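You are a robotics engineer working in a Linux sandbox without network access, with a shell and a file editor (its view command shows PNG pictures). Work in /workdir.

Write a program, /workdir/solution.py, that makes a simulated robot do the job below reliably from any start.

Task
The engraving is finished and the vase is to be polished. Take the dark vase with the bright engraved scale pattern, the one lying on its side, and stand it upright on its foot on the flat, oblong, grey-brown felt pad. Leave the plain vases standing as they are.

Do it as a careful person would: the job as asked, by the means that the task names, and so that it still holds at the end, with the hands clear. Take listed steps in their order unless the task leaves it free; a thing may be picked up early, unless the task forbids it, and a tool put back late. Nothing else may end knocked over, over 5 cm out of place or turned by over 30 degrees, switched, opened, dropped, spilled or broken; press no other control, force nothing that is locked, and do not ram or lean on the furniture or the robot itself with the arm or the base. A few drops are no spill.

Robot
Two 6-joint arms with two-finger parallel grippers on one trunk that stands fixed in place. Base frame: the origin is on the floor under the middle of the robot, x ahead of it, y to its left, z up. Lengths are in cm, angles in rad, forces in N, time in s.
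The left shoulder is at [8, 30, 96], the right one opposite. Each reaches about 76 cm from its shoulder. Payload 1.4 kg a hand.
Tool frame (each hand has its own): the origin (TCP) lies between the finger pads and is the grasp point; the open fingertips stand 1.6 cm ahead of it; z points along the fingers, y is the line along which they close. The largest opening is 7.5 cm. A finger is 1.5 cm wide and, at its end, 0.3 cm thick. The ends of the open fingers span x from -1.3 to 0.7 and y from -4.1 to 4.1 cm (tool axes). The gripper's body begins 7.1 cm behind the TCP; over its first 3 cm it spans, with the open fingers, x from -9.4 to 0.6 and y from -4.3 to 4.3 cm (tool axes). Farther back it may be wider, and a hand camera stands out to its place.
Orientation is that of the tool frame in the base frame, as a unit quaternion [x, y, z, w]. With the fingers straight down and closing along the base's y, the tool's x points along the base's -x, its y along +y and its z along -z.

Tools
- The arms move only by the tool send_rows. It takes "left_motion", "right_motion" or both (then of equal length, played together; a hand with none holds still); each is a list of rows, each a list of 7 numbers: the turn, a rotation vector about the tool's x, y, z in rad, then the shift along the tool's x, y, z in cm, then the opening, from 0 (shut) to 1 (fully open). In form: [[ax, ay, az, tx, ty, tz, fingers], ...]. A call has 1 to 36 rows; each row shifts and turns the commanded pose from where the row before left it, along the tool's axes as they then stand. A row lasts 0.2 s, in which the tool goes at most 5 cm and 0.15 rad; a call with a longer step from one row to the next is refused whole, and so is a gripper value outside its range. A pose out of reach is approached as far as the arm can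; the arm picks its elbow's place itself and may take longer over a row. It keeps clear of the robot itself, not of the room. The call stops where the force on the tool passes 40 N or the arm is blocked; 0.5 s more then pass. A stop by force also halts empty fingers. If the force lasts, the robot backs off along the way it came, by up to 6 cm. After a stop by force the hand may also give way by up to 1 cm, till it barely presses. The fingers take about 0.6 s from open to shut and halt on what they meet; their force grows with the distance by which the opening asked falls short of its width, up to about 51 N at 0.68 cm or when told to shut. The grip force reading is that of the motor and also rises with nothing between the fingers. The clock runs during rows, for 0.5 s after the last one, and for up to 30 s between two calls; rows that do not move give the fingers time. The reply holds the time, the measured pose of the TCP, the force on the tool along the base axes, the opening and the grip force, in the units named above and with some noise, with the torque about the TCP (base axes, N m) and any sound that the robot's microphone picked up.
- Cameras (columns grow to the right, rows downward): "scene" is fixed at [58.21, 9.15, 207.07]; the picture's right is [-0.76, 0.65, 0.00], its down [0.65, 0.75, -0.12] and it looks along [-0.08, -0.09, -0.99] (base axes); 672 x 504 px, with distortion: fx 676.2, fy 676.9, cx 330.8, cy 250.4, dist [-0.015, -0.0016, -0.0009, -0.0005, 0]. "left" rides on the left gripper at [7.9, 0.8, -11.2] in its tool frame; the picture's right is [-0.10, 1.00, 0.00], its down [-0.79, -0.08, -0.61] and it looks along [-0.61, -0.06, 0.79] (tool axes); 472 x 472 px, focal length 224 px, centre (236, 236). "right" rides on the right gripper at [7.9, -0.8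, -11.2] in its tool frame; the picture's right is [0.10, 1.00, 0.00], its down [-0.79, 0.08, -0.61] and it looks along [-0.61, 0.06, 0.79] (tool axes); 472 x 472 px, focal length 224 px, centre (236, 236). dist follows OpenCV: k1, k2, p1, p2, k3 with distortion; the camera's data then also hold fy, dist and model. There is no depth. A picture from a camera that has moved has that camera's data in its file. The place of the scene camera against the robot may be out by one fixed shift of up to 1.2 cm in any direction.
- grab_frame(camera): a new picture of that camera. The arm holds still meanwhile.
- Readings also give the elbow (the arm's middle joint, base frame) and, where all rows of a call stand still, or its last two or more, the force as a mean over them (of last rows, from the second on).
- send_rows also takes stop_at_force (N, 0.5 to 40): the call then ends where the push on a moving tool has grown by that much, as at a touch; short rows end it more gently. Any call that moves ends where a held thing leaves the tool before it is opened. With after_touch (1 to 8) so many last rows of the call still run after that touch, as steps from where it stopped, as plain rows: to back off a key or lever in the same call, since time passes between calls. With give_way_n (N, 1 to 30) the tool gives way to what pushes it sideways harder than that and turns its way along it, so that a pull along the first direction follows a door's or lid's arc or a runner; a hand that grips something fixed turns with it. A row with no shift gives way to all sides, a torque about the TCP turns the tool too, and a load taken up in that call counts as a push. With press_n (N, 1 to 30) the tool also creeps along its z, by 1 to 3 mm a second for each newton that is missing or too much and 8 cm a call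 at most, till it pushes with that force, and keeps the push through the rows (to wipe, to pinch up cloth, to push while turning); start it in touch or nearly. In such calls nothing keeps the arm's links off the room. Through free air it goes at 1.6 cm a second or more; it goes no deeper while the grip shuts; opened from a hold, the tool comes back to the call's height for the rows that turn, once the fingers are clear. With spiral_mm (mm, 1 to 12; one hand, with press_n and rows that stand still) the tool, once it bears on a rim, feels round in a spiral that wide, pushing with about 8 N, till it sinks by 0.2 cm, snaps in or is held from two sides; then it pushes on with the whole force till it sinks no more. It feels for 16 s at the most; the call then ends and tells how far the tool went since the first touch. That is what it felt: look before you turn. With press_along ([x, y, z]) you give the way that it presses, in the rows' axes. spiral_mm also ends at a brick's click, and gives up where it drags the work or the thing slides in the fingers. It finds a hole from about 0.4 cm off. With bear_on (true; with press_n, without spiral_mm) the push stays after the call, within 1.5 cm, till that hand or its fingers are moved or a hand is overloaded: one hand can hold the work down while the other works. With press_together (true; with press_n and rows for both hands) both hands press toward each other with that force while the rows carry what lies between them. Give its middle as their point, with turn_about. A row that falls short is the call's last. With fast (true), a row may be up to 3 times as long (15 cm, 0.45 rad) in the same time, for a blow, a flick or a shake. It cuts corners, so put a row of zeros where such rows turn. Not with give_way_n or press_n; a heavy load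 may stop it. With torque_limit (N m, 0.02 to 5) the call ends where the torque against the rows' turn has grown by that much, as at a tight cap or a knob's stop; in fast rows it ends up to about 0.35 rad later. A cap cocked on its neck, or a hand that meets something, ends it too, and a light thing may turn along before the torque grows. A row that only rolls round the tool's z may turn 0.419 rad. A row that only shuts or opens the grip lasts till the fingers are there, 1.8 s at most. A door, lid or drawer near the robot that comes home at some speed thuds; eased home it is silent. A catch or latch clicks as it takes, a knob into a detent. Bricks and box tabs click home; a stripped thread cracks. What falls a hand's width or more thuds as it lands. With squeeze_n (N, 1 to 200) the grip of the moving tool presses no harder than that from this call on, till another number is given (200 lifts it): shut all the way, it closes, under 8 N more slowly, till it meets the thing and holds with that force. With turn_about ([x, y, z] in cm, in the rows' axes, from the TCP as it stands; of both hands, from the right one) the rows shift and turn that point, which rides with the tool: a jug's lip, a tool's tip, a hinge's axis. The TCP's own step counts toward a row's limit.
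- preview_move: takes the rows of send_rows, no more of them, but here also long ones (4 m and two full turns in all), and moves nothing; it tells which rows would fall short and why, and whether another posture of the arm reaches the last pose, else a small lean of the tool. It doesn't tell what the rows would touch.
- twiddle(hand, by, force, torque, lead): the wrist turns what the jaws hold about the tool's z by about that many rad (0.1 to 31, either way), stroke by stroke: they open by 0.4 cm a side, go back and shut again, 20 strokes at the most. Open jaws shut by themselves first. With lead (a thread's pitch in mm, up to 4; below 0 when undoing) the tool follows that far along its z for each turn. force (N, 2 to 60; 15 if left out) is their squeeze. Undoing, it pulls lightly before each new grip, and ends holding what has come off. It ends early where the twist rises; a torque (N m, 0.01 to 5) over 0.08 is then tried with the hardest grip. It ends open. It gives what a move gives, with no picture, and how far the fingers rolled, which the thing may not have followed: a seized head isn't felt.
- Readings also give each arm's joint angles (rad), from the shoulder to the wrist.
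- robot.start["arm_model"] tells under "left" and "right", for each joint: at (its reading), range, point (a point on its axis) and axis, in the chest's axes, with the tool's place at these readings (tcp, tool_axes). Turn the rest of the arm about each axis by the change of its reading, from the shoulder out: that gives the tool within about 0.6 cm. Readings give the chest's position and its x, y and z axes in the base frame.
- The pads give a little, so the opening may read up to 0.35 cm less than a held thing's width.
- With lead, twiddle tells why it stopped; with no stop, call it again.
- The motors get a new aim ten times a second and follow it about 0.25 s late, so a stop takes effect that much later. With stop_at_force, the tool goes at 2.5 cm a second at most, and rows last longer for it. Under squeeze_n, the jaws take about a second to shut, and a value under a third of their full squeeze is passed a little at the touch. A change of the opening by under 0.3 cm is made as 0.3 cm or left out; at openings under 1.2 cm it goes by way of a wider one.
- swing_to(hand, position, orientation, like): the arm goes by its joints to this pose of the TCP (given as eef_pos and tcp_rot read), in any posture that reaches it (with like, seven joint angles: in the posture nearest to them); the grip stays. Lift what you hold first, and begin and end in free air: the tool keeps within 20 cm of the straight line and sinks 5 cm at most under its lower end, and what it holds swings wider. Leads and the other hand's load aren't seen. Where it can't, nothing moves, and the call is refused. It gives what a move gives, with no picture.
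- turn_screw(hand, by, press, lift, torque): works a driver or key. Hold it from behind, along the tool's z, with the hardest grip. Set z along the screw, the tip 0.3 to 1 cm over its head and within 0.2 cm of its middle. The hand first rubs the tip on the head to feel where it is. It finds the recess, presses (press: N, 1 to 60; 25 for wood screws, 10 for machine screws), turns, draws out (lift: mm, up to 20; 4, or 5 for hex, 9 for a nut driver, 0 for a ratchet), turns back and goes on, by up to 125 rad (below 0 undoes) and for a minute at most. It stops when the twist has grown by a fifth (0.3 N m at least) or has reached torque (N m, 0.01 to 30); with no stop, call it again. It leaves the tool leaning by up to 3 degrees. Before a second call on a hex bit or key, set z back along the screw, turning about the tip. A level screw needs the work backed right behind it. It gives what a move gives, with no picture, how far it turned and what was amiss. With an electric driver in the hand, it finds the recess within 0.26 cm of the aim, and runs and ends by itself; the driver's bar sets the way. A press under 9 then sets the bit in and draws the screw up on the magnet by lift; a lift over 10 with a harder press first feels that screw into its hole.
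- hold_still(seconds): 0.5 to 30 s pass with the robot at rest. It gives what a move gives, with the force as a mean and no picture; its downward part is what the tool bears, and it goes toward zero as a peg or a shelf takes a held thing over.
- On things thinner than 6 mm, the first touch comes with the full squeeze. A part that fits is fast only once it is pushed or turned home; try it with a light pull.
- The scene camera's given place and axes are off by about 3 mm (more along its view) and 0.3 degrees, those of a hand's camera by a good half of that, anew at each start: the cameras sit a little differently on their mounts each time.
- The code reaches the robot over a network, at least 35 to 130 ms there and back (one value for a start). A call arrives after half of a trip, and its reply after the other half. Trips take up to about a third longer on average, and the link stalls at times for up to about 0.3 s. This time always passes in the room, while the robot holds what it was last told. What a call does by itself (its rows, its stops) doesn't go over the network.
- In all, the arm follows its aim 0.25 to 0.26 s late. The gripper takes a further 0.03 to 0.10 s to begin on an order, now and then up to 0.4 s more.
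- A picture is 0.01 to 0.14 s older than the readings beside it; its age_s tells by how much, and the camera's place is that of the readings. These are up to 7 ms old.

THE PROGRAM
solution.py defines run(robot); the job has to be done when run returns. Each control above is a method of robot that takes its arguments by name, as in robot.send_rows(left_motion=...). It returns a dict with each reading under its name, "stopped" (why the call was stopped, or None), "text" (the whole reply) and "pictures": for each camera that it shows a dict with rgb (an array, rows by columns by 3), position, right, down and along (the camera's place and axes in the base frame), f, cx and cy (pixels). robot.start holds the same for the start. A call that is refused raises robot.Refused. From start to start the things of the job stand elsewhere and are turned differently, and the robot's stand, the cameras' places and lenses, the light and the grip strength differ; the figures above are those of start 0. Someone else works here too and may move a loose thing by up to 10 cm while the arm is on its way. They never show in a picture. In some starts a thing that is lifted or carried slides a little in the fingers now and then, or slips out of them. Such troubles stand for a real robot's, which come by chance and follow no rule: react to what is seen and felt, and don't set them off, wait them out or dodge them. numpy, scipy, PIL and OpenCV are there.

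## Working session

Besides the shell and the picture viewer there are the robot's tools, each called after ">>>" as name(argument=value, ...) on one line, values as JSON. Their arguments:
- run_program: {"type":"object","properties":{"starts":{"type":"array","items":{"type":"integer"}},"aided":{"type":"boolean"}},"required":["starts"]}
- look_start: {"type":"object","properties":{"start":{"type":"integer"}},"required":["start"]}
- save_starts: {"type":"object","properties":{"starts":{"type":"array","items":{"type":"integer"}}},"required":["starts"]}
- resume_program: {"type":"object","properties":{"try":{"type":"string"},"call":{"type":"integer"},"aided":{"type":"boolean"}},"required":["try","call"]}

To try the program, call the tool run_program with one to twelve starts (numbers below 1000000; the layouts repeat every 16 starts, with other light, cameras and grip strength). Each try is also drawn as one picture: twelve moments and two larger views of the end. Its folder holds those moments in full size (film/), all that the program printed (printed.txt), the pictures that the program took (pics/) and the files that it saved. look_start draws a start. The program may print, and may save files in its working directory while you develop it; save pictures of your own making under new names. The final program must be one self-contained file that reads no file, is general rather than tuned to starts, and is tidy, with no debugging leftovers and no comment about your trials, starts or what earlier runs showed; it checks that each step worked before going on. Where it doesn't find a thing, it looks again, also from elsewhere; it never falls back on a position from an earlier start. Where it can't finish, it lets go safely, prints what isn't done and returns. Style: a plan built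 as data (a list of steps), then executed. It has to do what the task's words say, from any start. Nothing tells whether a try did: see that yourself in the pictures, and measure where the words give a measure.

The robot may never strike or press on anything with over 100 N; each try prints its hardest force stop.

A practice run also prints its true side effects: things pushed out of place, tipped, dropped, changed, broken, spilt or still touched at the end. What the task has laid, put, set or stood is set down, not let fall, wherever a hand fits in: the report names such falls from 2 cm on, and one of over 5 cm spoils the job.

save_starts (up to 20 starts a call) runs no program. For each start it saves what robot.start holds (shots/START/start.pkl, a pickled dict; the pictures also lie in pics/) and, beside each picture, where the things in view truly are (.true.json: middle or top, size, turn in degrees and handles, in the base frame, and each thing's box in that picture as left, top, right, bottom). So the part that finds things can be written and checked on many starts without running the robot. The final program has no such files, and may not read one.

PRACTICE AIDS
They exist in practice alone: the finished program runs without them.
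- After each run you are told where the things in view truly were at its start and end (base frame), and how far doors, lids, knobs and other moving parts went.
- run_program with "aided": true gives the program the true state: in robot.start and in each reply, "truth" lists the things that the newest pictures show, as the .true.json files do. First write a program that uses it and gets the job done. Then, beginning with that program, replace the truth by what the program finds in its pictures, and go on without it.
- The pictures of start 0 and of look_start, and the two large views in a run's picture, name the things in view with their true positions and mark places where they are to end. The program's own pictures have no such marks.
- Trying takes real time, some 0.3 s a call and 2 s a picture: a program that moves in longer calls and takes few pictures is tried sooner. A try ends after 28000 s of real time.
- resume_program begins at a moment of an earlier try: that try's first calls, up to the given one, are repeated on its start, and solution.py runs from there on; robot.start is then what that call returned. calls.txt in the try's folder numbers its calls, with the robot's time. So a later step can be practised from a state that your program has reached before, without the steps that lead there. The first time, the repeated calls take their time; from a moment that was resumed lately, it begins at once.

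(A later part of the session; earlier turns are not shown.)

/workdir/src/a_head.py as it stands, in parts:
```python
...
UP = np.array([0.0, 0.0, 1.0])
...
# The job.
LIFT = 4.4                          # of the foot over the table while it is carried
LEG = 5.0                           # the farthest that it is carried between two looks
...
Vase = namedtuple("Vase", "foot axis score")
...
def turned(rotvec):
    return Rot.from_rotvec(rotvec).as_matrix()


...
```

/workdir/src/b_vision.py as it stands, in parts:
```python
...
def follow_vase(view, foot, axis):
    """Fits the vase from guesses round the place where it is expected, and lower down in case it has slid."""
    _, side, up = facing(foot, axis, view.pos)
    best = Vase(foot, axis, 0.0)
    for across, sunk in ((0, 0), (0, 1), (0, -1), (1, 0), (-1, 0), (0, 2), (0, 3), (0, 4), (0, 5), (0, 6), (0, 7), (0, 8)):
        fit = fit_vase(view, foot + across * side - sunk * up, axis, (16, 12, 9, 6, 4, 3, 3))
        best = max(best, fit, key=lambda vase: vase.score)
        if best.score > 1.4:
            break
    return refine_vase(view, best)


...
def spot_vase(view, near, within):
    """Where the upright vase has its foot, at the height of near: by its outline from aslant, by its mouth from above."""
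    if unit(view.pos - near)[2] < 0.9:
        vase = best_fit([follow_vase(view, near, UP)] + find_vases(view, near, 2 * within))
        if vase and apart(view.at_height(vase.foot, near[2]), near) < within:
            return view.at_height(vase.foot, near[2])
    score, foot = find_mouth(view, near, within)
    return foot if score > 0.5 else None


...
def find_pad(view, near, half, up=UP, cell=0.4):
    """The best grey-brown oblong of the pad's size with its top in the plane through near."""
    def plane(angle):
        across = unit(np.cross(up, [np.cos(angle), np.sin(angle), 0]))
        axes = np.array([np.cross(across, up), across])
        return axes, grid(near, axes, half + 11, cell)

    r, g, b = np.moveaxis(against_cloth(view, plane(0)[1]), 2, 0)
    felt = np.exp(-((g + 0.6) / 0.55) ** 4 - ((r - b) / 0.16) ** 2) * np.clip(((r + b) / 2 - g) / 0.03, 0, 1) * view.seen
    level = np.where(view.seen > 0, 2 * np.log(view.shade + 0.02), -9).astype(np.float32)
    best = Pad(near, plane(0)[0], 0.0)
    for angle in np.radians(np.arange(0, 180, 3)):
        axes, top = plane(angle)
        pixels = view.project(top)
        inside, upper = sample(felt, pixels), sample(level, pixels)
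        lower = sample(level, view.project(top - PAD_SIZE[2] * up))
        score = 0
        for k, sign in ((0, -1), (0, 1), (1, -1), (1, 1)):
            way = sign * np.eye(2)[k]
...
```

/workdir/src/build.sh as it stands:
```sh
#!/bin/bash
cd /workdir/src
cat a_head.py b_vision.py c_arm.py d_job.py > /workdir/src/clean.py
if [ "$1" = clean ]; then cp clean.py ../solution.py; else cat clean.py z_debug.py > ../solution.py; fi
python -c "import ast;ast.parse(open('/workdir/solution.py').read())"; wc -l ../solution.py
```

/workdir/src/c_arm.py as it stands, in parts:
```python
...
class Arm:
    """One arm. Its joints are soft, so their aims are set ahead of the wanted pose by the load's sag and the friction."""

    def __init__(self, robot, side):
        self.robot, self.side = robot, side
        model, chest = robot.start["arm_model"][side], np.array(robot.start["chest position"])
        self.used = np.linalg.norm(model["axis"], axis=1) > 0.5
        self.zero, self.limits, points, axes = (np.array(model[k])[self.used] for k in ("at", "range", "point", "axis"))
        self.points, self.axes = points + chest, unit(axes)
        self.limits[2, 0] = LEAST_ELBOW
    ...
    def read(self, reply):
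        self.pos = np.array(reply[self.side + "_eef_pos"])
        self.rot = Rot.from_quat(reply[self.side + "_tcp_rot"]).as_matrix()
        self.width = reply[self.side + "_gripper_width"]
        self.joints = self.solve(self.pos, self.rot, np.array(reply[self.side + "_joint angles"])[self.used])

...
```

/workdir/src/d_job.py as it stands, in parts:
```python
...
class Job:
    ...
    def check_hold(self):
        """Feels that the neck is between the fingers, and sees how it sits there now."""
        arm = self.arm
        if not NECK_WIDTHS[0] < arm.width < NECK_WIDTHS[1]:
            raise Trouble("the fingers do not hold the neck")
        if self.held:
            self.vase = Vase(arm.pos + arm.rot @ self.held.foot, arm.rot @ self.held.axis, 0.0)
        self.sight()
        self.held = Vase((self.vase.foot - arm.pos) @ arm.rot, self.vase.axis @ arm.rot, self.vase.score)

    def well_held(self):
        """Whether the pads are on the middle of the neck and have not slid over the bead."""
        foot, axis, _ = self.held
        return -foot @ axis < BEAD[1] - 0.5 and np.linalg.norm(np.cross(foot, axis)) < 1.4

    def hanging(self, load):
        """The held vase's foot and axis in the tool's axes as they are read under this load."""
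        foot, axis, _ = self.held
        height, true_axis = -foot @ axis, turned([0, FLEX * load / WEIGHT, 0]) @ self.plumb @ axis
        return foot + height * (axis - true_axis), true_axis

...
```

```bash
cd /workdir; sed -n '/== grip/,/== withdraw/p' runs/014_start10/debug.txt | grep -v 'spot\|dest\|fit ' | cut -c1-170; echo; echo ==========;  sed -n '/== grip/,/== withdraw/p' runs/014_start7/debug.txt | grep -v 'spot\|dest\|fit ' | cut -c1-170
```

```text
== grip
    fingers 0.00 4.99 [67.47 21.86 99.91]
      pic 9 left TRUE [66.7, 21.9, 92.3] tilt 0 z 72.1 pad [65.1, -14.8, 73.1]
      held h 28.58 neck [-0.   -0.05 -0.03] axis [0.75 2.7 ]
      pic 10 scene TRUE [66.7, 21.9, 92.3] tilt 0 z 72.1 pad [65.1, -14.8, 73.1]
      pad 0.65 [ 65.07 -13.97  74.  ]
      mouth 0.91 [66.44 22.42 72.1 ] near [67.44 21.82 72.1 ]
== lift
    t32.8 l to [67.47 21.86 99.91] r 62.0 err [0.06 0.01 0.37] rot [ 0.  -0.8 -0.1] strain [ 1 10 -5  6  2  1] load 7.7 borne 7.5 w 4.99 elb 1.79/1.79
    t35.2 l to [ 67.38  21.83 104.31] r 61.9 err [-0.02 -0.15 -0.36] rot [0.3 0.1 0.1] strain [  1 -18 -13  18   0  -3] load 8.7 borne 8.4 w 4.99 elb 1.75/1.75
      pic 11 left TRUE [66.7, 21.9, 95.8] tilt 1 z 75.6 pad [65.1, -14.8, 73.1]
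      held h 28.57 neck [-0.   -0.03 -0.03] axis [0.66 2.58]
== carry
    t38.2 l to [ 67.15  17.16 104.29] r 62.5 err [-0.18  0.04  0.54] rot [-0.1 -0.6 -0.6] strain [  3  18 -20  24   1  -7] load 8.7 borne 8.0 w 4.99 elb 1.72/1.72
      pic 12 left TRUE [66.4, 17.2, 96.8] tilt 1 z 76.4 pad [65.1, -14.8, 73.1]
      held h 28.52 neck [-0.   -0.09  0.  ] axis [0.76 2.28]
      pic 13 scene TRUE [66.4, 17.2, 96.8] tilt 1 z 76.4 pad [65.1, -14.8, 73.1]
      pad 0.65 [ 65.07 -13.97  74.  ]
      mouth 0.92 [65.97 17.95 77.09] near [66.37 17.35 77.09]
    t41.7 l to [ 67.08  12.13 104.25] r 63.6 err [ 0.01 -0.16  0.12] rot [0.3 0.1 0.1] strain [  2  19 -13  15   1  -5] load 8.7 borne 8.2 w 4.99 elb 1.64/1.64
      pic 14 left TRUE [66.5, 12.1, 96.3] tilt 0 z 76.1 pad [65.1, -14.8, 73.1]
      held h 28.41 neck [ 0.   -0.    0.09] axis [0.27 1.69]
      pic 15 scene TRUE [66.5, 12.1, 96.3] tilt 0 z 76.1 pad [65.1, -14.8, 73.1]
      pad 0.65 [ 65.07 -13.97  74.  ]
      mouth 0.81 [66.04 12.56 76.73] near [66.24 13.56 76.73]
    t45.6 l to [ 67.21   7.7  104.14] r 65.1 err [-0.04  0.02  0.23] rot [ 0.  -0.5 -0. ] strain [  3  22 -17  24   4   3] load 8.7 borne 7.9 w 4.99 elb 1.56/1.55
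      pic 16 left TRUE [66.5, 7.8, 96.3] tilt 0 z 76.0 pad [65.1, -14.8, 73.1]
      held h 28.58 neck [-0.   -0.09 -0.04] axis [0.71 2.39]
      pic 17 scene TRUE [66.5, 7.8, 96.3] tilt 0 z 76.0 pad [65.1, -14.8, 73.1]
      pad 0.48 [ 64.71 -14.4   74.  ]
      mouth 0.77 [66.5   8.57 76.56] near [65.5   7.97 76.56]
    t49.2 l to [ 66.54   2.91 104.31] r 66.3 err [-0.04 -0.28  0.05] rot [ 0.1  0.3 -0.1] strain [-2 21 -8 12 -5 -6] load 8.7 borne 8.2 w 4.99 elb 1.47/1.48
      pic 18 left TRUE [65.9, 2.7, 96.2] tilt 0 z 76.0 pad [65.1, -14.8, 73.1]
      held h 28.45 neck [-0.   -0.05  0.  ] axis [0.65 3.14]
      pic 19 scene TRUE [65.9, 2.7, 96.2] tilt 0 z 76.0 pad [65.1, -14.8, 73.1]
      pad 0.35 [ 64.71 -14.4   74.  ]
      mouth 0.79 [65.49  3.51 76.69] near [65.69  3.91 76.69]
    t52.8 l to [ 65.8   -1.7  104.18] r 67.7 err [-0.24 -0.15  0.2 ] rot [ 0.4 -0.4  0.1] strain [  0  27 -18   2   0  -4] load 8.7 borne 8.6 w 4.99 elb 1.42/1.42
      pic 20 left TRUE [65.1, -1.9, 96.2] tilt 2 z 75.8 pad [65.1, -14.8, 73.1]
      held h 28.45 neck [-0.   -0.04 -0.01] axis [0.65 3.12]
      pic 21 scene TRUE [65.1, -1.9, 96.2] tilt 2 z 75.8 pad [65.1, -14.8, 73.1]
      pad 0.20 [ 65.11 -14.36  74.  ]
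      mouth 0.82 [64.45 -0.75 76.7 ] near [65.25 -1.15 76.7 ]
    t56.6 l to [ 65.68  -6.47 104.18] r 69.9 err [-0.14 -0.1   0.03] rot [-0.2 -0.2 -0.2] strain [ -1  30 -25  18  -3   0] load 8.7 borne 8.2 w 4.99 elb 1.25/1.25
      pic 22 left TRUE [65.1, -6.7, 96.0] tilt 1 z 75.6 pad [65.1, -14.8, 73.1]
      held h 28.45 neck [-0.   -0.12  0.02] axis [0.95 2.05]
      pic 23 scene TRUE [65.1, -6.7, 96.0] tilt 1 z 75.6 pad [65.1, -14.8, 73.1]
      pad 0.26 [ 65.42 -13.53  74.  ]
      mouth 0.73 [64.5  -5.16 76.54] near [64.7  -5.96 76.54]
    t60.9 l to [ 65.91 -11.13 104.18] r 72.7 err [ 0.07 -0.19 -0.02] rot [ 0.2 -0.2 -0.1] strain [  2  21 -13  20  -1  -6] load 8.7 borne 8.0 w 4.99 elb 0.97/0.97
      pic 24 left TRUE [65.4, -11.3, 95.8] tilt 1 z 75.6 pad [65.1, -14.8, 73.1]
      held h 28.26 neck [ 0.   -0.06  0.15] axis [2.6  1.42]
      pic 25 scene TRUE [65.4, -11.3, 95.8] tilt 1 z 75.6 pad [65.1, -14.8, 73.1]
      pad 0.38 [ 65.02 -13.57  74.  ]
      mouth 0.64 [64.89 -9.83 76.69] near [ 64.69 -10.23  76.69]
    t65.2 l to [ 65.5  -15.84 103.99] r 75.1 err [-0.12 -0.11  0.21] rot [-0.1 -0.1 -0.3] strain [  0  24 -13  19  -1 -11] load 8.7 borne 8.0 w 4.99 elb 0.65/0.65
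      pic 26 left TRUE [64.9, -15.7, 95.7] tilt 2 z 75.3 pad [65.1, -14.8, 73.1]
      held h 28.29 neck [ 0.   -0.08  0.2 ] axis [2.56 1.57]
      pic 27 scene TRUE [64.9, -15.7, 95.7] tilt 2 z 75.3 pad [65.1, -14.8, 73.1]
      pad 0.46 [ 65.02 -13.57  74.  ]
      mouth 0.59 [ 64.32 -14.76  76.68] near [ 64.52 -13.56  76.68]
    t68.3 l to [ 66.04 -14.83 104.02] r 74.9 err [-0.03 -0.15 -0.52] rot [0.2 0.1 0.1] strain [ -4  -6  -5  11  -2 -10] load 8.7 borne 8.4 w 4.99 elb 0.70/0.69
      pic 28 left TRUE [65.3, -15.0, 94.9] tilt 3 z 74.5 pad [65.1, -14.8, 73.1]
      held h 28.48 neck [ 0.    0.02 -0.01] axis [1.88 2.16]
    t71.2 l to [ 65.96 -14.48 104.21] r 74.6 err [ 0.16  0.04 -0.6 ] rot [-0.2  0.3  0.2] strain [ -4 -22  10  -6   1   1] load 8.7 borne 9.0 w 4.99 elb 0.74/0.74
    t72.6 l to [ 65.96 -14.48 104.21] r 74.6 err [-0.11 -0.16 -0.04] rot [ 0.2 -0.1 -0.4] strain [  0 -22   5  17  -3  -4] load 8.7 borne 8.3 w 4.99 elb 0.74/0.74
      pic 29 left TRUE [65.3, -14.7, 95.6] tilt 1 z 75.2 pad [65.1, -14.8, 73.1]
      held h 28.29 neck [ 0.   -0.08  0.19] axis [2.5  1.47]
      pic 30 scene TRUE [65.3, -14.7, 95.6] tilt 1 z 75.3 pad [65.1, -14.8, 73.1]
      pad 0.44 [ 65.02 -13.57  74.  ]
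      mouth 0.63 [ 64.86 -13.23  76.66] near [ 64.86 -14.03  76.66]
== set_down
    t76.2 l to [ 65.86 -15.3  103.18] r 75.1 err [-0.16  0.03  1.43] rot [-0.1 -1.2 -0.2] strain [  2  21 -10  21  -1  -8] load 8.7 borne 7.9 w 4.99 elb 0.70/0.70
    t77.8 l to [ 65.86 -15.3  103.62] r 75.1 err [0.07 0.14 0.08] rot [-0.2 -0.2  0.2] strain [ -1  25 -17  27  -5  -5] load 8.7 borne 7.8 w 4.99 elb 0.68/0.68
    t79.4 l to [ 65.86 -15.3  102.7 ] r 75.1 err [-0.1  -0.26  0.19] rot [ 0.4 -0.3 -0.4] strain [ 1 21  9  7  0 -4] load 8.7 borne 8.1 w 4.99 elb 0.70/0.70
    t81.0 l to [ 65.86 -15.3  101.89] r 75.1 err [0.16 0.04 0.88] rot [-0.3 -1.5 -0.3] strain [ -2  12  16   9   1 -10] load 8.7 borne 8.1 w 4.99 elb 0.73/0.73
    t82.6 l to [ 65.86 -15.3  101.79] r 75.1 err [-0.04 -0.2   0.95] rot [ 0.1 -1.5 -0.1] strain [  0  15  23  28  -5 -12] load 8.7 borne 7.3 w 4.99 elb 0.74/0.73
    t85.5 l to [ 65.86 -15.3  102.76] r 75.1 err [-0.    0.08 -0.54] rot [ 0.   0.8 -0.2] strain [ -2  11 -15   4  -2  -8] load 0.0 borne -0.0 w 4.98 elb 0.68/0.68
== let_go
    fingers 0.73 5.47 [ 65.81 -15.24 102.23]
    fingers 1.00 7.48 [ 65.82 -15.23 102.22]
== withdraw

==========
== grip
    fingers 0.00 4.99 [ 69.84   8.35 100.61]
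      pic 9 left TRUE [69.0, 8.6, 92.3] tilt 0 z 72.1 pad [65.1, -14.8, 73.1]
      held h 28.44 neck [-0.   -0.37 -0.09] axis [-0.25  1.9 ]
      pic 10 scene TRUE [69.0, 8.6, 92.3] tilt 0 z 72.1 pad [65.1, -14.8, 73.1]
      pad 0.62 [ 64.84 -15.6   74.  ]
      mouth 0.87 [68.84  7.83 72.1 ] near [69.64  8.03 72.1 ]
== lift
    t31.1 l to [ 69.84   8.35 100.61] r 67.4 err [0.09 0.11 0.44] rot [-0.  -0.6  0.1] strain [ 3 15 -5  5 -1 -2] load 7.7 borne 7.5 w 4.99 elb 1.46/1.46
    t33.5 l to [ 69.72   8.58 105.01] r 67.2 err [ 0.16  0.05 -0.34] rot [-0.2 -0.2 -0.1] strain [ -2 -19  -9  25  -6   3] load 8.7 borne 8.1 w 4.87 elb 1.41/1.41
      pic 11 left TRUE [68.8, 8.6, 95.5] tilt 1 z 75.2 pad [65.1, -14.8, 73.1]
      held h 28.71 neck [-0.01 -0.41 -0.17] axis [-0.28  3.17]
== carry
    t37.1 l to [ 68.66   3.98 105.29] r 67.9 err [-0.12 -0.05  0.86] rot [ 0.5 -0.5 -0. ] strain [ 4 17 -3 17  3 -3] load 8.7 borne 8.0 w 4.87 elb 1.37/1.38
    t38.2 l to [ 68.66   3.98 105.29] r 67.9 err [-0.03 -0.08  0.25] rot [ 0.2 -0.1 -0. ] strain [ 3 20 12 -8  7 -4] load 8.7 borne 8.7 w 4.87 elb 1.37/1.38
      pic 12 left TRUE [67.7, 4.0, 96.4] tilt 1 z 76.1 pad [65.1, -14.8, 73.1]
      held h 28.09 neck [-0.01 -0.37  0.32] axis [1.62 0.89]
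    t41.2 l to [ 69.34   2.59 104.67] r 69.0 err [0.03 0.04 0.23] rot [-0.  -0.6 -0.4] strain [  5  21  -6  21   8 -11] load 8.7 borne 7.9 w 4.87 elb 1.28/1.28
      pic 13 left TRUE [68.3, 3.1, 95.8] tilt 2 z 75.3 pad [65.1, -14.8, 73.1]
      held h 28.76 neck [-0.01 -0.37 -0.16] axis [-0.14  3.08]
      pic 14 scene TRUE [68.3, 3.1, 95.8] tilt 2 z 75.3 pad [65.1, -14.8, 73.1]
      pad 0.45 [ 64.88 -16.    74.  ]
      mouth 0.74 [68.39  1.58 76.08] near [67.79  3.18 76.08]
    t45.4 l to [ 68.16  -0.8  105.34] r 69.4 err [ 0.02 -0.17  0.3 ] rot [ 0.2 -0.5  0.1] strain [ 3 19 -1  4  1 -1] load 8.7 borne 8.4 w 4.78 elb 1.26/1.26
      pic 15 left TRUE [66.2, -0.2, 96.2] tilt 8 z 75.4 pad [65.1, -14.8, 73.1]
      held h 29.08 neck [-0.03 -0.34 -0.14] axis [-0.26 11.24]
    t49.9 l to [ 64.75   0.9  105.65] r 65.6 err [ 0.15  0.04 -0.48] rot [-0.3  0.3  0.1] strain [ -3 -15  10  -8  -5   6] load 8.7 borne 9.0 w 4.78 elb 1.59/1.59
    t51.1 l to [ 64.75   0.9  105.65] r 65.6 err [ 0.03 -0.04 -0.21] rot [ 0.2  0.1 -0.1] strain [ -1 -19  10   8   0   4] load 8.7 borne 8.4 w 4.78 elb 1.59/1.59
      pic 16 left TRUE [63.8, 0.8, 95.9] tilt 1 z 75.6 pad [65.1, -14.8, 73.1]
      held h 29.02 neck [-0.02 -0.33 -0.08] axis [ 0.24 10.87]
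      pic 17 scene TRUE [63.8, 0.8, 95.9] tilt 1 z 75.6 pad [65.1, -14.8, 73.1]
      pad 0.46 [ 64.88 -16.    74.  ]
      mouth 0.74 [63.61 -0.16 76.35] near [64.21 -1.36 76.35]
    t54.9 l to [ 65.02  -3.34 105.6 ] r 67.8 err [-0.25  0.12  0.96] rot [-0.2 -0.9 -0.2] strain [  2  24 -14  15  -1  -8] load 8.7 borne 8.2 w 4.78 elb 1.46/1.46
    t56.1 l to [ 65.02  -3.34 105.6 ] r 67.8 err [ 0.06  0.09 -0.08] rot [-0.1  0.1  0.1] strain [ -2  23 -14  15  -5  -6] load 8.7 borne 8.2 w 4.78 elb 1.45/1.45
      pic 18 left TRUE [64.0, -3.2, 96.0] tilt 2 z 75.6 pad [65.1, -14.8, 73.1]
      held h 29.16 neck [-0.03 -0.35 -0.14] axis [-0.3 11.3]
      pic 19 scene TRUE [64.0, -3.2, 96.0] tilt 2 z 75.6 pad [65.1, -14.8, 73.1]
      pad 0.42 [ 65.27 -15.95  74.  ]
      mouth 0.75 [63.77 -4.33 76.29] near [63.77 -3.53 76.29]
    t59.9 l to [ 65.5   -6.65 105.74] r 69.9 err [-0.16 -0.18  0.26] rot [ 0.3 -0.5 -0.2] strain [  1  25 -17  24  -1  -1] load 8.7 borne 7.9 w 4.78 elb 1.31/1.31
      pic 20 left TRUE [64.5, -6.7, 96.4] tilt 1 z 76.1 pad [65.1, -14.8, 73.1]
      held h 29.02 neck [-0.02 -0.35 -0.12] axis [ 0.08 11.01]
      pic 21 scene TRUE [64.5, -6.7, 96.4] tilt 1 z 76.1 pad [65.1, -14.8, 73.1]
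      pad 0.30 [ 65.23 -15.56  74.  ]
      mouth 0.77 [64.21 -7.34 76.91] near [64.21 -8.74 76.91]
    t64.2 l to [ 65.71 -11.13 105.59] r 72.5 err [ 0.12 -0.02  0.18] rot [-0.2 -0.   0.1] strain [ 3 22 -3 15  0 -3] load 8.7 borne 8.0 w 4.78 elb 1.08/1.08
      pic 22 left TRUE [64.9, -10.9, 95.9] tilt 2 z 75.5 pad [65.1, -14.8, 73.1]
      held h 29.13 neck [-0.02 -0.4  -0.1 ] axis [-0.07 11.14]
      pic 23 scene TRUE [64.9, -10.9, 95.9] tilt 2 z 75.5 pad [65.1, -14.8, 73.1]
      pad 0.32 [ 65.19 -15.16  74.  ]
      mouth 0.76 [ 64.67 -11.73  76.57] near [ 64.47 -11.13  76.57]
    t68.0 l to [ 66.28 -14.41 105.7 ] r 74.9 err [-0.12 -0.15  0.25] rot [ 0.2 -0.3 -0.3] strain [ 1 23 -6 18 -2 -1] load 8.7 borne 8.0 w 4.78 elb 0.83/0.83
      pic 24 left TRUE [65.2, -14.3, 96.1] tilt 1 z 75.8 pad [65.1, -14.8, 73.1]
      held h 28.79 neck [ 0.   -0.4   0.03] axis [ 0.76 10.84]
      pic 25 scene TRUE [65.2, -14.3, 96.1] tilt 1 z 75.8 pad [65.1, -14.8, 73.1]
      pad 0.43 [ 65.19 -15.16  74.  ]
      mouth 0.81 [ 64.79 -14.72  77.1 ] near [ 64.99 -15.92  77.1 ]
== set_down
    t71.1 l to [ 66.1  -15.18 104.96] r 75.2 err [0.11 0.13 0.11] rot [-0.1 -0.2 -0.2] strain [ 6 22 -6 20  5 -9] load 8.7 borne 7.9 w 4.78 elb 0.80/0.81
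    t72.7 l to [ 66.1  -15.18 104.07] r 75.2 err [-0.1  -0.05  0.55] rot [ 0.1 -0.5 -0.1] strain [  5  28   9   2   7 -11] load 8.7 borne 8.3 w 4.78 elb 0.83/0.83
    t74.2 l to [ 66.1  -15.18 103.62] r 75.2 err [0.12 0.1  0.55] rot [-0.4 -0.9  0.2] strain [ 0 27 17 -1  1 -8] load 8.7 borne 8.3 w 4.78 elb 0.83/0.83
    t75.8 l to [ 66.1  -15.18 103.17] r 75.2 err [-0.05  0.01  0.96] rot [-0.2 -1.8 -0. ] strain [ 2 31 17 19 -7  0] load 8.7 borne 7.5 w 4.78 elb 0.85/0.85
    t77.4 l to [ 66.1  -15.18 103.15] r 75.2 err [0.07 0.15 0.94] rot [ 0.1 -1.9  0.1] strain [ 0 34 13 49 -2  0] load 8.7 borne 6.5 w 4.78 elb 0.85/0.85
    t80.1 l to [ 66.09 -15.17 104.11] r 75.2 err [ 0.13 -0.01 -0.41] rot [-0.5 -0.3 -0.3] strain [  2 -24  -6  24  -4  -5] load 0.0 borne -0.5 w 4.78 elb 0.81/0.81
== let_go
    fingers 0.70 5.28 [ 66.34 -14.97 103.62]
    fingers 1.00 7.49 [ 66.31 -15.02 103.62]
== withdraw
```

```bash
cd /workdir/src && python - <<'E'
import re
def sub(f,a,b):
    s=open(f).read(); assert s.count(a)==1,(f,a); open(f,'w').write(s.replace(a,b))
sub('a_head.py','LIFT = 4.4 ','LIFT = 4.6 ')
sub('d_job.py','''        self.held = Vase((self.vase.foot - arm.pos) @ arm.rot, self.vase.axis @ arm.rot, self.vase.score)
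''','''        self.held = Vase((self.vase.foot - arm.pos) @ arm.rot, self.vase.axis @ arm.rot, self.vase.score)
        if arm.load and not self.well_held():       # from over the bead its lean shows poorly: believe half of it
            self.plumb = turned(np.cross(self.hanging(arm.load)[1], UP @ arm.rot) / 2) @ self.plumb
''')
sub('b_vision.py','''    for across, sunk in ((0, 0), (0, 1), (0, -1), (1, 0), (-1, 0), (0, 2), (0, 3), (0, 4), (0, 5), (0, 6), (0, 7), (0, 8)):
''','''    for across, sunk in [(0, 0), (0, 1), (0, -1), (1, 0), (-1, 0)] + [(0, sunk) for sunk in range(2, 9)]:
''')
sub('b_vision.py','''"""Where the upright vase has its foot, at the height of near: by its outline from aslant, by its mouth from above."""''',
 '''"""The upright vase's foot, at the height of near: by its outline from aslant, by its mouth from above."""''')
sub('b_vision.py','''    felt = np.exp(-((g + 0.6) / 0.55) ** 4 - ((r - b) / 0.16) ** 2) * np.clip(((r + b) / 2 - g) / 0.03, 0, 1) * view.seen
''','''    felt = np.exp(-((g + 0.6) / 0.55) ** 4 - ((r - b) / 0.16) ** 2) * np.clip(((r + b) / 2 - g) / 0.03, 0, 1)
    felt *= view.seen
''')
sub('c_arm.py','''"""One arm. Its joints are soft, so their aims are set ahead of the wanted pose by the load's sag and the friction."""''',
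 '''"""One arm. Its joints are soft, so their aims lead the wanted pose by the load's sag and the friction."""''')
E
./build.sh; awk 'length>120{print FILENAME": "FNR": "length}' clean.py
```

```text
913 ../solution.py
```

>>> run_program(starts=[17,25,18,19,20,21,22,27,29,14,15,24], aided=true)

```text
start 17: the program ran to its end; ended at 207 s after 138 calls; force stops 0; side effects: none; picture: runs/015_start17/film.png
truly, at the start (base frame, cm): engraved vase middle [68.8, 21.3, 92.3], turned -85.0 degrees; felt pad middle [65.1, -19.8, 73.1]; earphone case middle [78.3, 20.4, 73.2], turned -162.0 degrees; earphone case lid middle [79.2, 17.8, 73.7], turned to 28.0 degrees (shut 0.0, open 100.0)
truly, at the end (base frame, cm): engraved vase middle [65.6, -19.0, 94.2], turned -118.0 degrees; felt pad middle [65.0, -19.8, 73.1]
truly, parts that move: earphone case lid turns from 0 (shut) to 100 (open) degrees: 28 at the start, 28 to 28 on the way, 28 at the end; earphone case lid turns from 0 (shut) to 100 (open) degrees: 28 at the start, 28 to 28 on the way, 28 at the end; earphone case lid turns from 0 (shut) to 100 (open) degrees: -0 at the start, -0 to -0 on the way, -0 at the end
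Could not lift the vase: it has slipped and needs a new grip.
The engraved vase stands upright on the felt pad.

start 25: the program ran to its end; ended at 96 s after 72 calls; force stops 0; side effects: none; picture: runs/015_start25/film.png
truly, at the start (base frame, cm): engraved vase middle [75.9, 14.3, 92.3], turned -91.0 degrees; felt pad middle [70.1, -9.8, 73.1]
truly, at the end (base frame, cm): engraved vase middle [69.1, -9.4, 94.2], turned -110.0 degrees; felt pad middle [70.1, -9.8, 73.1]
truly, parts that move: earphone case lid turns from 0 (shut) to 100 (open) degrees: 28 at the start, 28 to 28 on the way, 28 at the end; earphone case lid turns from 0 (shut) to 100 (open) degrees: 28 at the start, 28 to 28 on the way, 28 at the end; earphone case lid turns from 0 (shut) to 100 (open) degrees: -0 at the start, -0 to -0 on the way, -0 at the end
The engraved vase stands upright on the felt pad.

start 18: the program ran to its end; ended at 91 s after 60 calls; force stops 0; side effects: none; picture: runs/015_start18/film.png
truly, at the start (base frame, cm): engraved vase middle [53.6, 7.7, 92.3], turned -86.0 degrees; felt pad middle [60.1, -19.8, 73.1]; earphone case middle [73.3, 20.3, 73.2], turned -162.0 degrees; earphone case lid middle [74.2, 17.8, 73.7], turned to 28.0 degrees (shut 0.0, open 100.0)
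truly, at the end (base frame, cm): engraved vase middle [60.6, -19.6, 94.2], turned -115.0 degrees; felt pad middle [60.1, -19.8, 73.1]
truly, parts that move: earphone case lid turns from 0 (shut) to 100 (open) degrees: 28 at the start, 28 to 28 on the way, 28 at the end
The engraved vase stands upright on the felt pad.

start 19: the program ran to its end; ended at 85 s after 62 calls; force stops 0; side effects: none; picture: runs/015_start19/film.png
truly, at the start (base frame, cm): engraved vase middle [57.8, 16.7, 92.3], turned 79.0 degrees; felt pad middle [65.1, -14.8, 73.1]; earphone case ring middle [75.1, 24.9, 72.9], turned to -0.0 degrees (shut 0.0, open 75.0); earphone case middle [78.3, 25.3, 73.2], turned -162.0 degrees; earphone case lid middle [79.2, 22.8, 73.7], turned to 28.0 degrees (shut 0.0, open 100.0)
truly, at the end (base frame, cm): engraved vase middle [65.8, -14.5, 94.2], turned 52.0 degrees; felt pad middle [65.1, -14.8, 73.1]
truly, parts that move: earphone case ring turns from 0 (shut) to 75 (open) degrees: -0 at the start, -0 to -0 on the way, -0 at the end; earphone case lid turns from 0 (shut) to 100 (open) degrees: 28 at the start, 28 to 28 on the way, 28 at the end
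The engraved vase stands upright on the felt pad.

start 20: the program ran to its end; ended at 95 s after 67 calls; force stops 0; side effects: none; picture: runs/015_start20/film.png
truly, at the start (base frame, cm): engraved vase middle [52.5, 12.6, 92.3], turned 59.0 degrees; felt pad middle [60.1, -19.8, 73.1]; earphone case ring middle [70.1, 19.9, 72.9], turned to -0.0 degrees (shut 0.0, open 75.0); earphone case middle [73.3, 20.3, 73.2], turned -162.0 degrees; earphone case lid middle [74.2, 17.8, 73.7], turned to 28.0 degrees (shut 0.0, open 100.0); bit of red wax middle [79.4, 27.7, 72.4], turned -90.0 degrees
truly, at the end (base frame, cm): engraved vase middle [60.4, -19.5, 94.2], turned 27.0 degrees; felt pad middle [60.1, -19.8, 73.1]
truly, parts that move: earphone case ring turns from 0 (shut) to 75 (open) degrees: -0 at the start, -0 to -0 on the way, -0 at the end; earphone case lid turns from 0 (shut) to 100 (open) degrees: 28 at the start, 28 to 28 on the way, 28 at the end
The engraved vase stands upright on the felt pad.

start 21: the program ran to its end; ended at 77 s after 55 calls; force stops 0; side effects: none; picture: runs/015_start21/film.png
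truly, at the start (base frame, cm): engraved vase middle [61.5, 2.1, 92.3], turned -68.0 degrees; felt pad middle [65.1, -19.8, 73.1]; earphone case middle [78.3, 20.3, 73.2], turned -162.0 degrees
truly, at the end (base frame, cm): engraved vase middle [66.0, -19.9, 94.2], turned -88.0 degrees; felt pad middle [65.1, -19.8, 73.1]
truly, parts that move: earphone case lid turns from 0 (shut) to 100 (open) degrees: 28 at the start, 28 to 28 on the way, 28 at the end
The engraved vase stands upright on the felt pad.

start 22: the program ran to its end; ended at 82 s after 57 calls; force stops 0; side effects: none; picture: runs/015_start22/film.png
truly, at the start (base frame, cm): engraved vase middle [61.4, 5.6, 92.3], turned -105.0 degrees; felt pad middle [65.1, -14.8, 73.1]; earphone case middle [78.3, 25.3, 73.2], turned -162.0 degrees; earphone case lid middle [79.2, 22.8, 73.7], turned to 28.0 degrees (shut 0.0, open 100.0)
truly, at the end (base frame, cm): engraved vase middle [65.6, -14.9, 94.2], turned -124.0 degrees; felt pad middle [65.0, -14.8, 73.1]
truly, parts that move: earphone case lid turns from 0 (shut) to 100 (open) degrees: 28 at the start, 28 to 28 on the way, 28 at the end
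The engraved vase stands upright on the felt pad.

start 27: the program ran to its end; ended at 105 s after 77 calls; force stops 0; side effects: none; picture: runs/015_start27/film.png
truly, at the start (base frame, cm): engraved vase middle [61.3, 32.2, 92.3], turned 37.0 degrees; felt pad middle [65.1, -9.8, 73.1]; earphone case middle [78.3, 30.3, 73.2], turned -162.0 degrees; earphone case lid middle [79.2, 27.8, 73.7], turned to 28.0 degrees (shut 0.0, open 100.0)
truly, at the end (base frame, cm): engraved vase middle [65.4, -10.0, 94.2], turned -2.0 degrees; felt pad middle [65.1, -9.8, 73.1]
truly, parts that move: earphone case lid turns from 0 (shut) to 100 (open) degrees: 28 at the start, 28 to 28 on the way, 28 at the end; earphone case lid turns from 0 (shut) to 100 (open) degrees: 28 at the start, 28 to 28 on the way, 28 at the end; earphone case lid turns from 0 (shut) to 100 (open) degrees: -0 at the start, -0 to -0 on the way, -0 at the end
The engraved vase stands upright on the felt pad.

start 29: the program ran to its end; ended at 88 s after 60 calls; force stops 0; side effects: none; picture: runs/015_start29/film.png
truly, at the start (base frame, cm): engraved vase middle [58.7, 18.1, 92.3], turned 93.0 degrees; felt pad middle [65.1, -14.8, 73.1]; earphone case middle [78.3, 25.3, 73.2], turned -162.0 degrees; earphone case lid middle [79.2, 22.8, 73.7], turned to 28.0 degrees (shut 0.0, open 100.0)
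truly, at the end (base frame, cm): engraved vase middle [65.7, -15.1, 94.2], turned 68.0 degrees; felt pad middle [65.1, -14.8, 73.1]
truly, parts that move: earphone case lid turns from 0 (shut) to 100 (open) degrees: 28 at the start, 28 to 28 on the way, 28 at the end
The engraved vase stands upright on the felt pad.

start 14: the program ran to its end; ended at 96 s after 66 calls; force stops 0; side effects: none; picture: runs/015_start14/film.png
truly, at the start (base frame, cm): engraved vase middle [57.7, 14.8, 92.3], turned -113.0 degrees; felt pad middle [60.1, -14.8, 73.1]; earphone case middle [73.3, 25.3, 73.2], turned -162.0 degrees; earphone case lid middle [74.2, 22.8, 73.7], turned to 28.0 degrees (shut 0.0, open 100.0)
truly, at the end (base frame, cm): engraved vase middle [60.0, -14.3, 94.2], turned -138.0 degrees; felt pad middle [60.1, -14.8, 73.1]
truly, parts that move: earphone case lid turns from 0 (shut) to 100 (open) degrees: 28 at the start, 28 to 28 on the way, 28 at the end
The engraved vase stands upright on the felt pad.

start 15: the program ran to its end; ended at 80 s after 56 calls; force stops 0; side effects: none; picture: runs/015_start15/film.png
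truly, at the start (base frame, cm): engraved vase middle [65.7, 7.9, 92.3], turned 87.0 degrees; felt pad middle [70.1, -14.8, 73.1]; earphone case ring middle [80.1, 24.9, 72.9], turned to -0.0 degrees (shut 0.0, open 75.0)
truly, at the end (base frame, cm): engraved vase middle [71.2, -14.2, 94.2], turned 68.0 degrees; felt pad middle [70.1, -14.8, 73.1]
truly, parts that move: earphone case ring turns from 0 (shut) to 75 (open) degrees: -0 at the start, -0 to -0 on the way, -0 at the end; earphone case lid turns from 0 (shut) to 100 (open) degrees: 28 at the start, 28 to 28 on the way, 28 at the end
The engraved vase stands upright on the felt pad.

start 24: the program ran to its end; ended at 87 s after 63 calls; force stops 0; side effects: none; picture: runs/015_start24/film.png
truly, at the start (base frame, cm): engraved vase middle [63.8, 10.3, 92.3], turned 47.0 degrees; felt pad middle [70.1, -14.8, 73.1]
truly, at the end (base frame, cm): engraved vase middle [70.4, -15.3, 94.2], turned 25.0 degrees; felt pad middle [70.1, -14.8, 73.1]
truly, parts that move: earphone case lid turns from 0 (shut) to 100 (open) degrees: 28 at the start, 28 to 28 on the way, 28 at the end
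The engraved vase stands upright on the felt pad.
```

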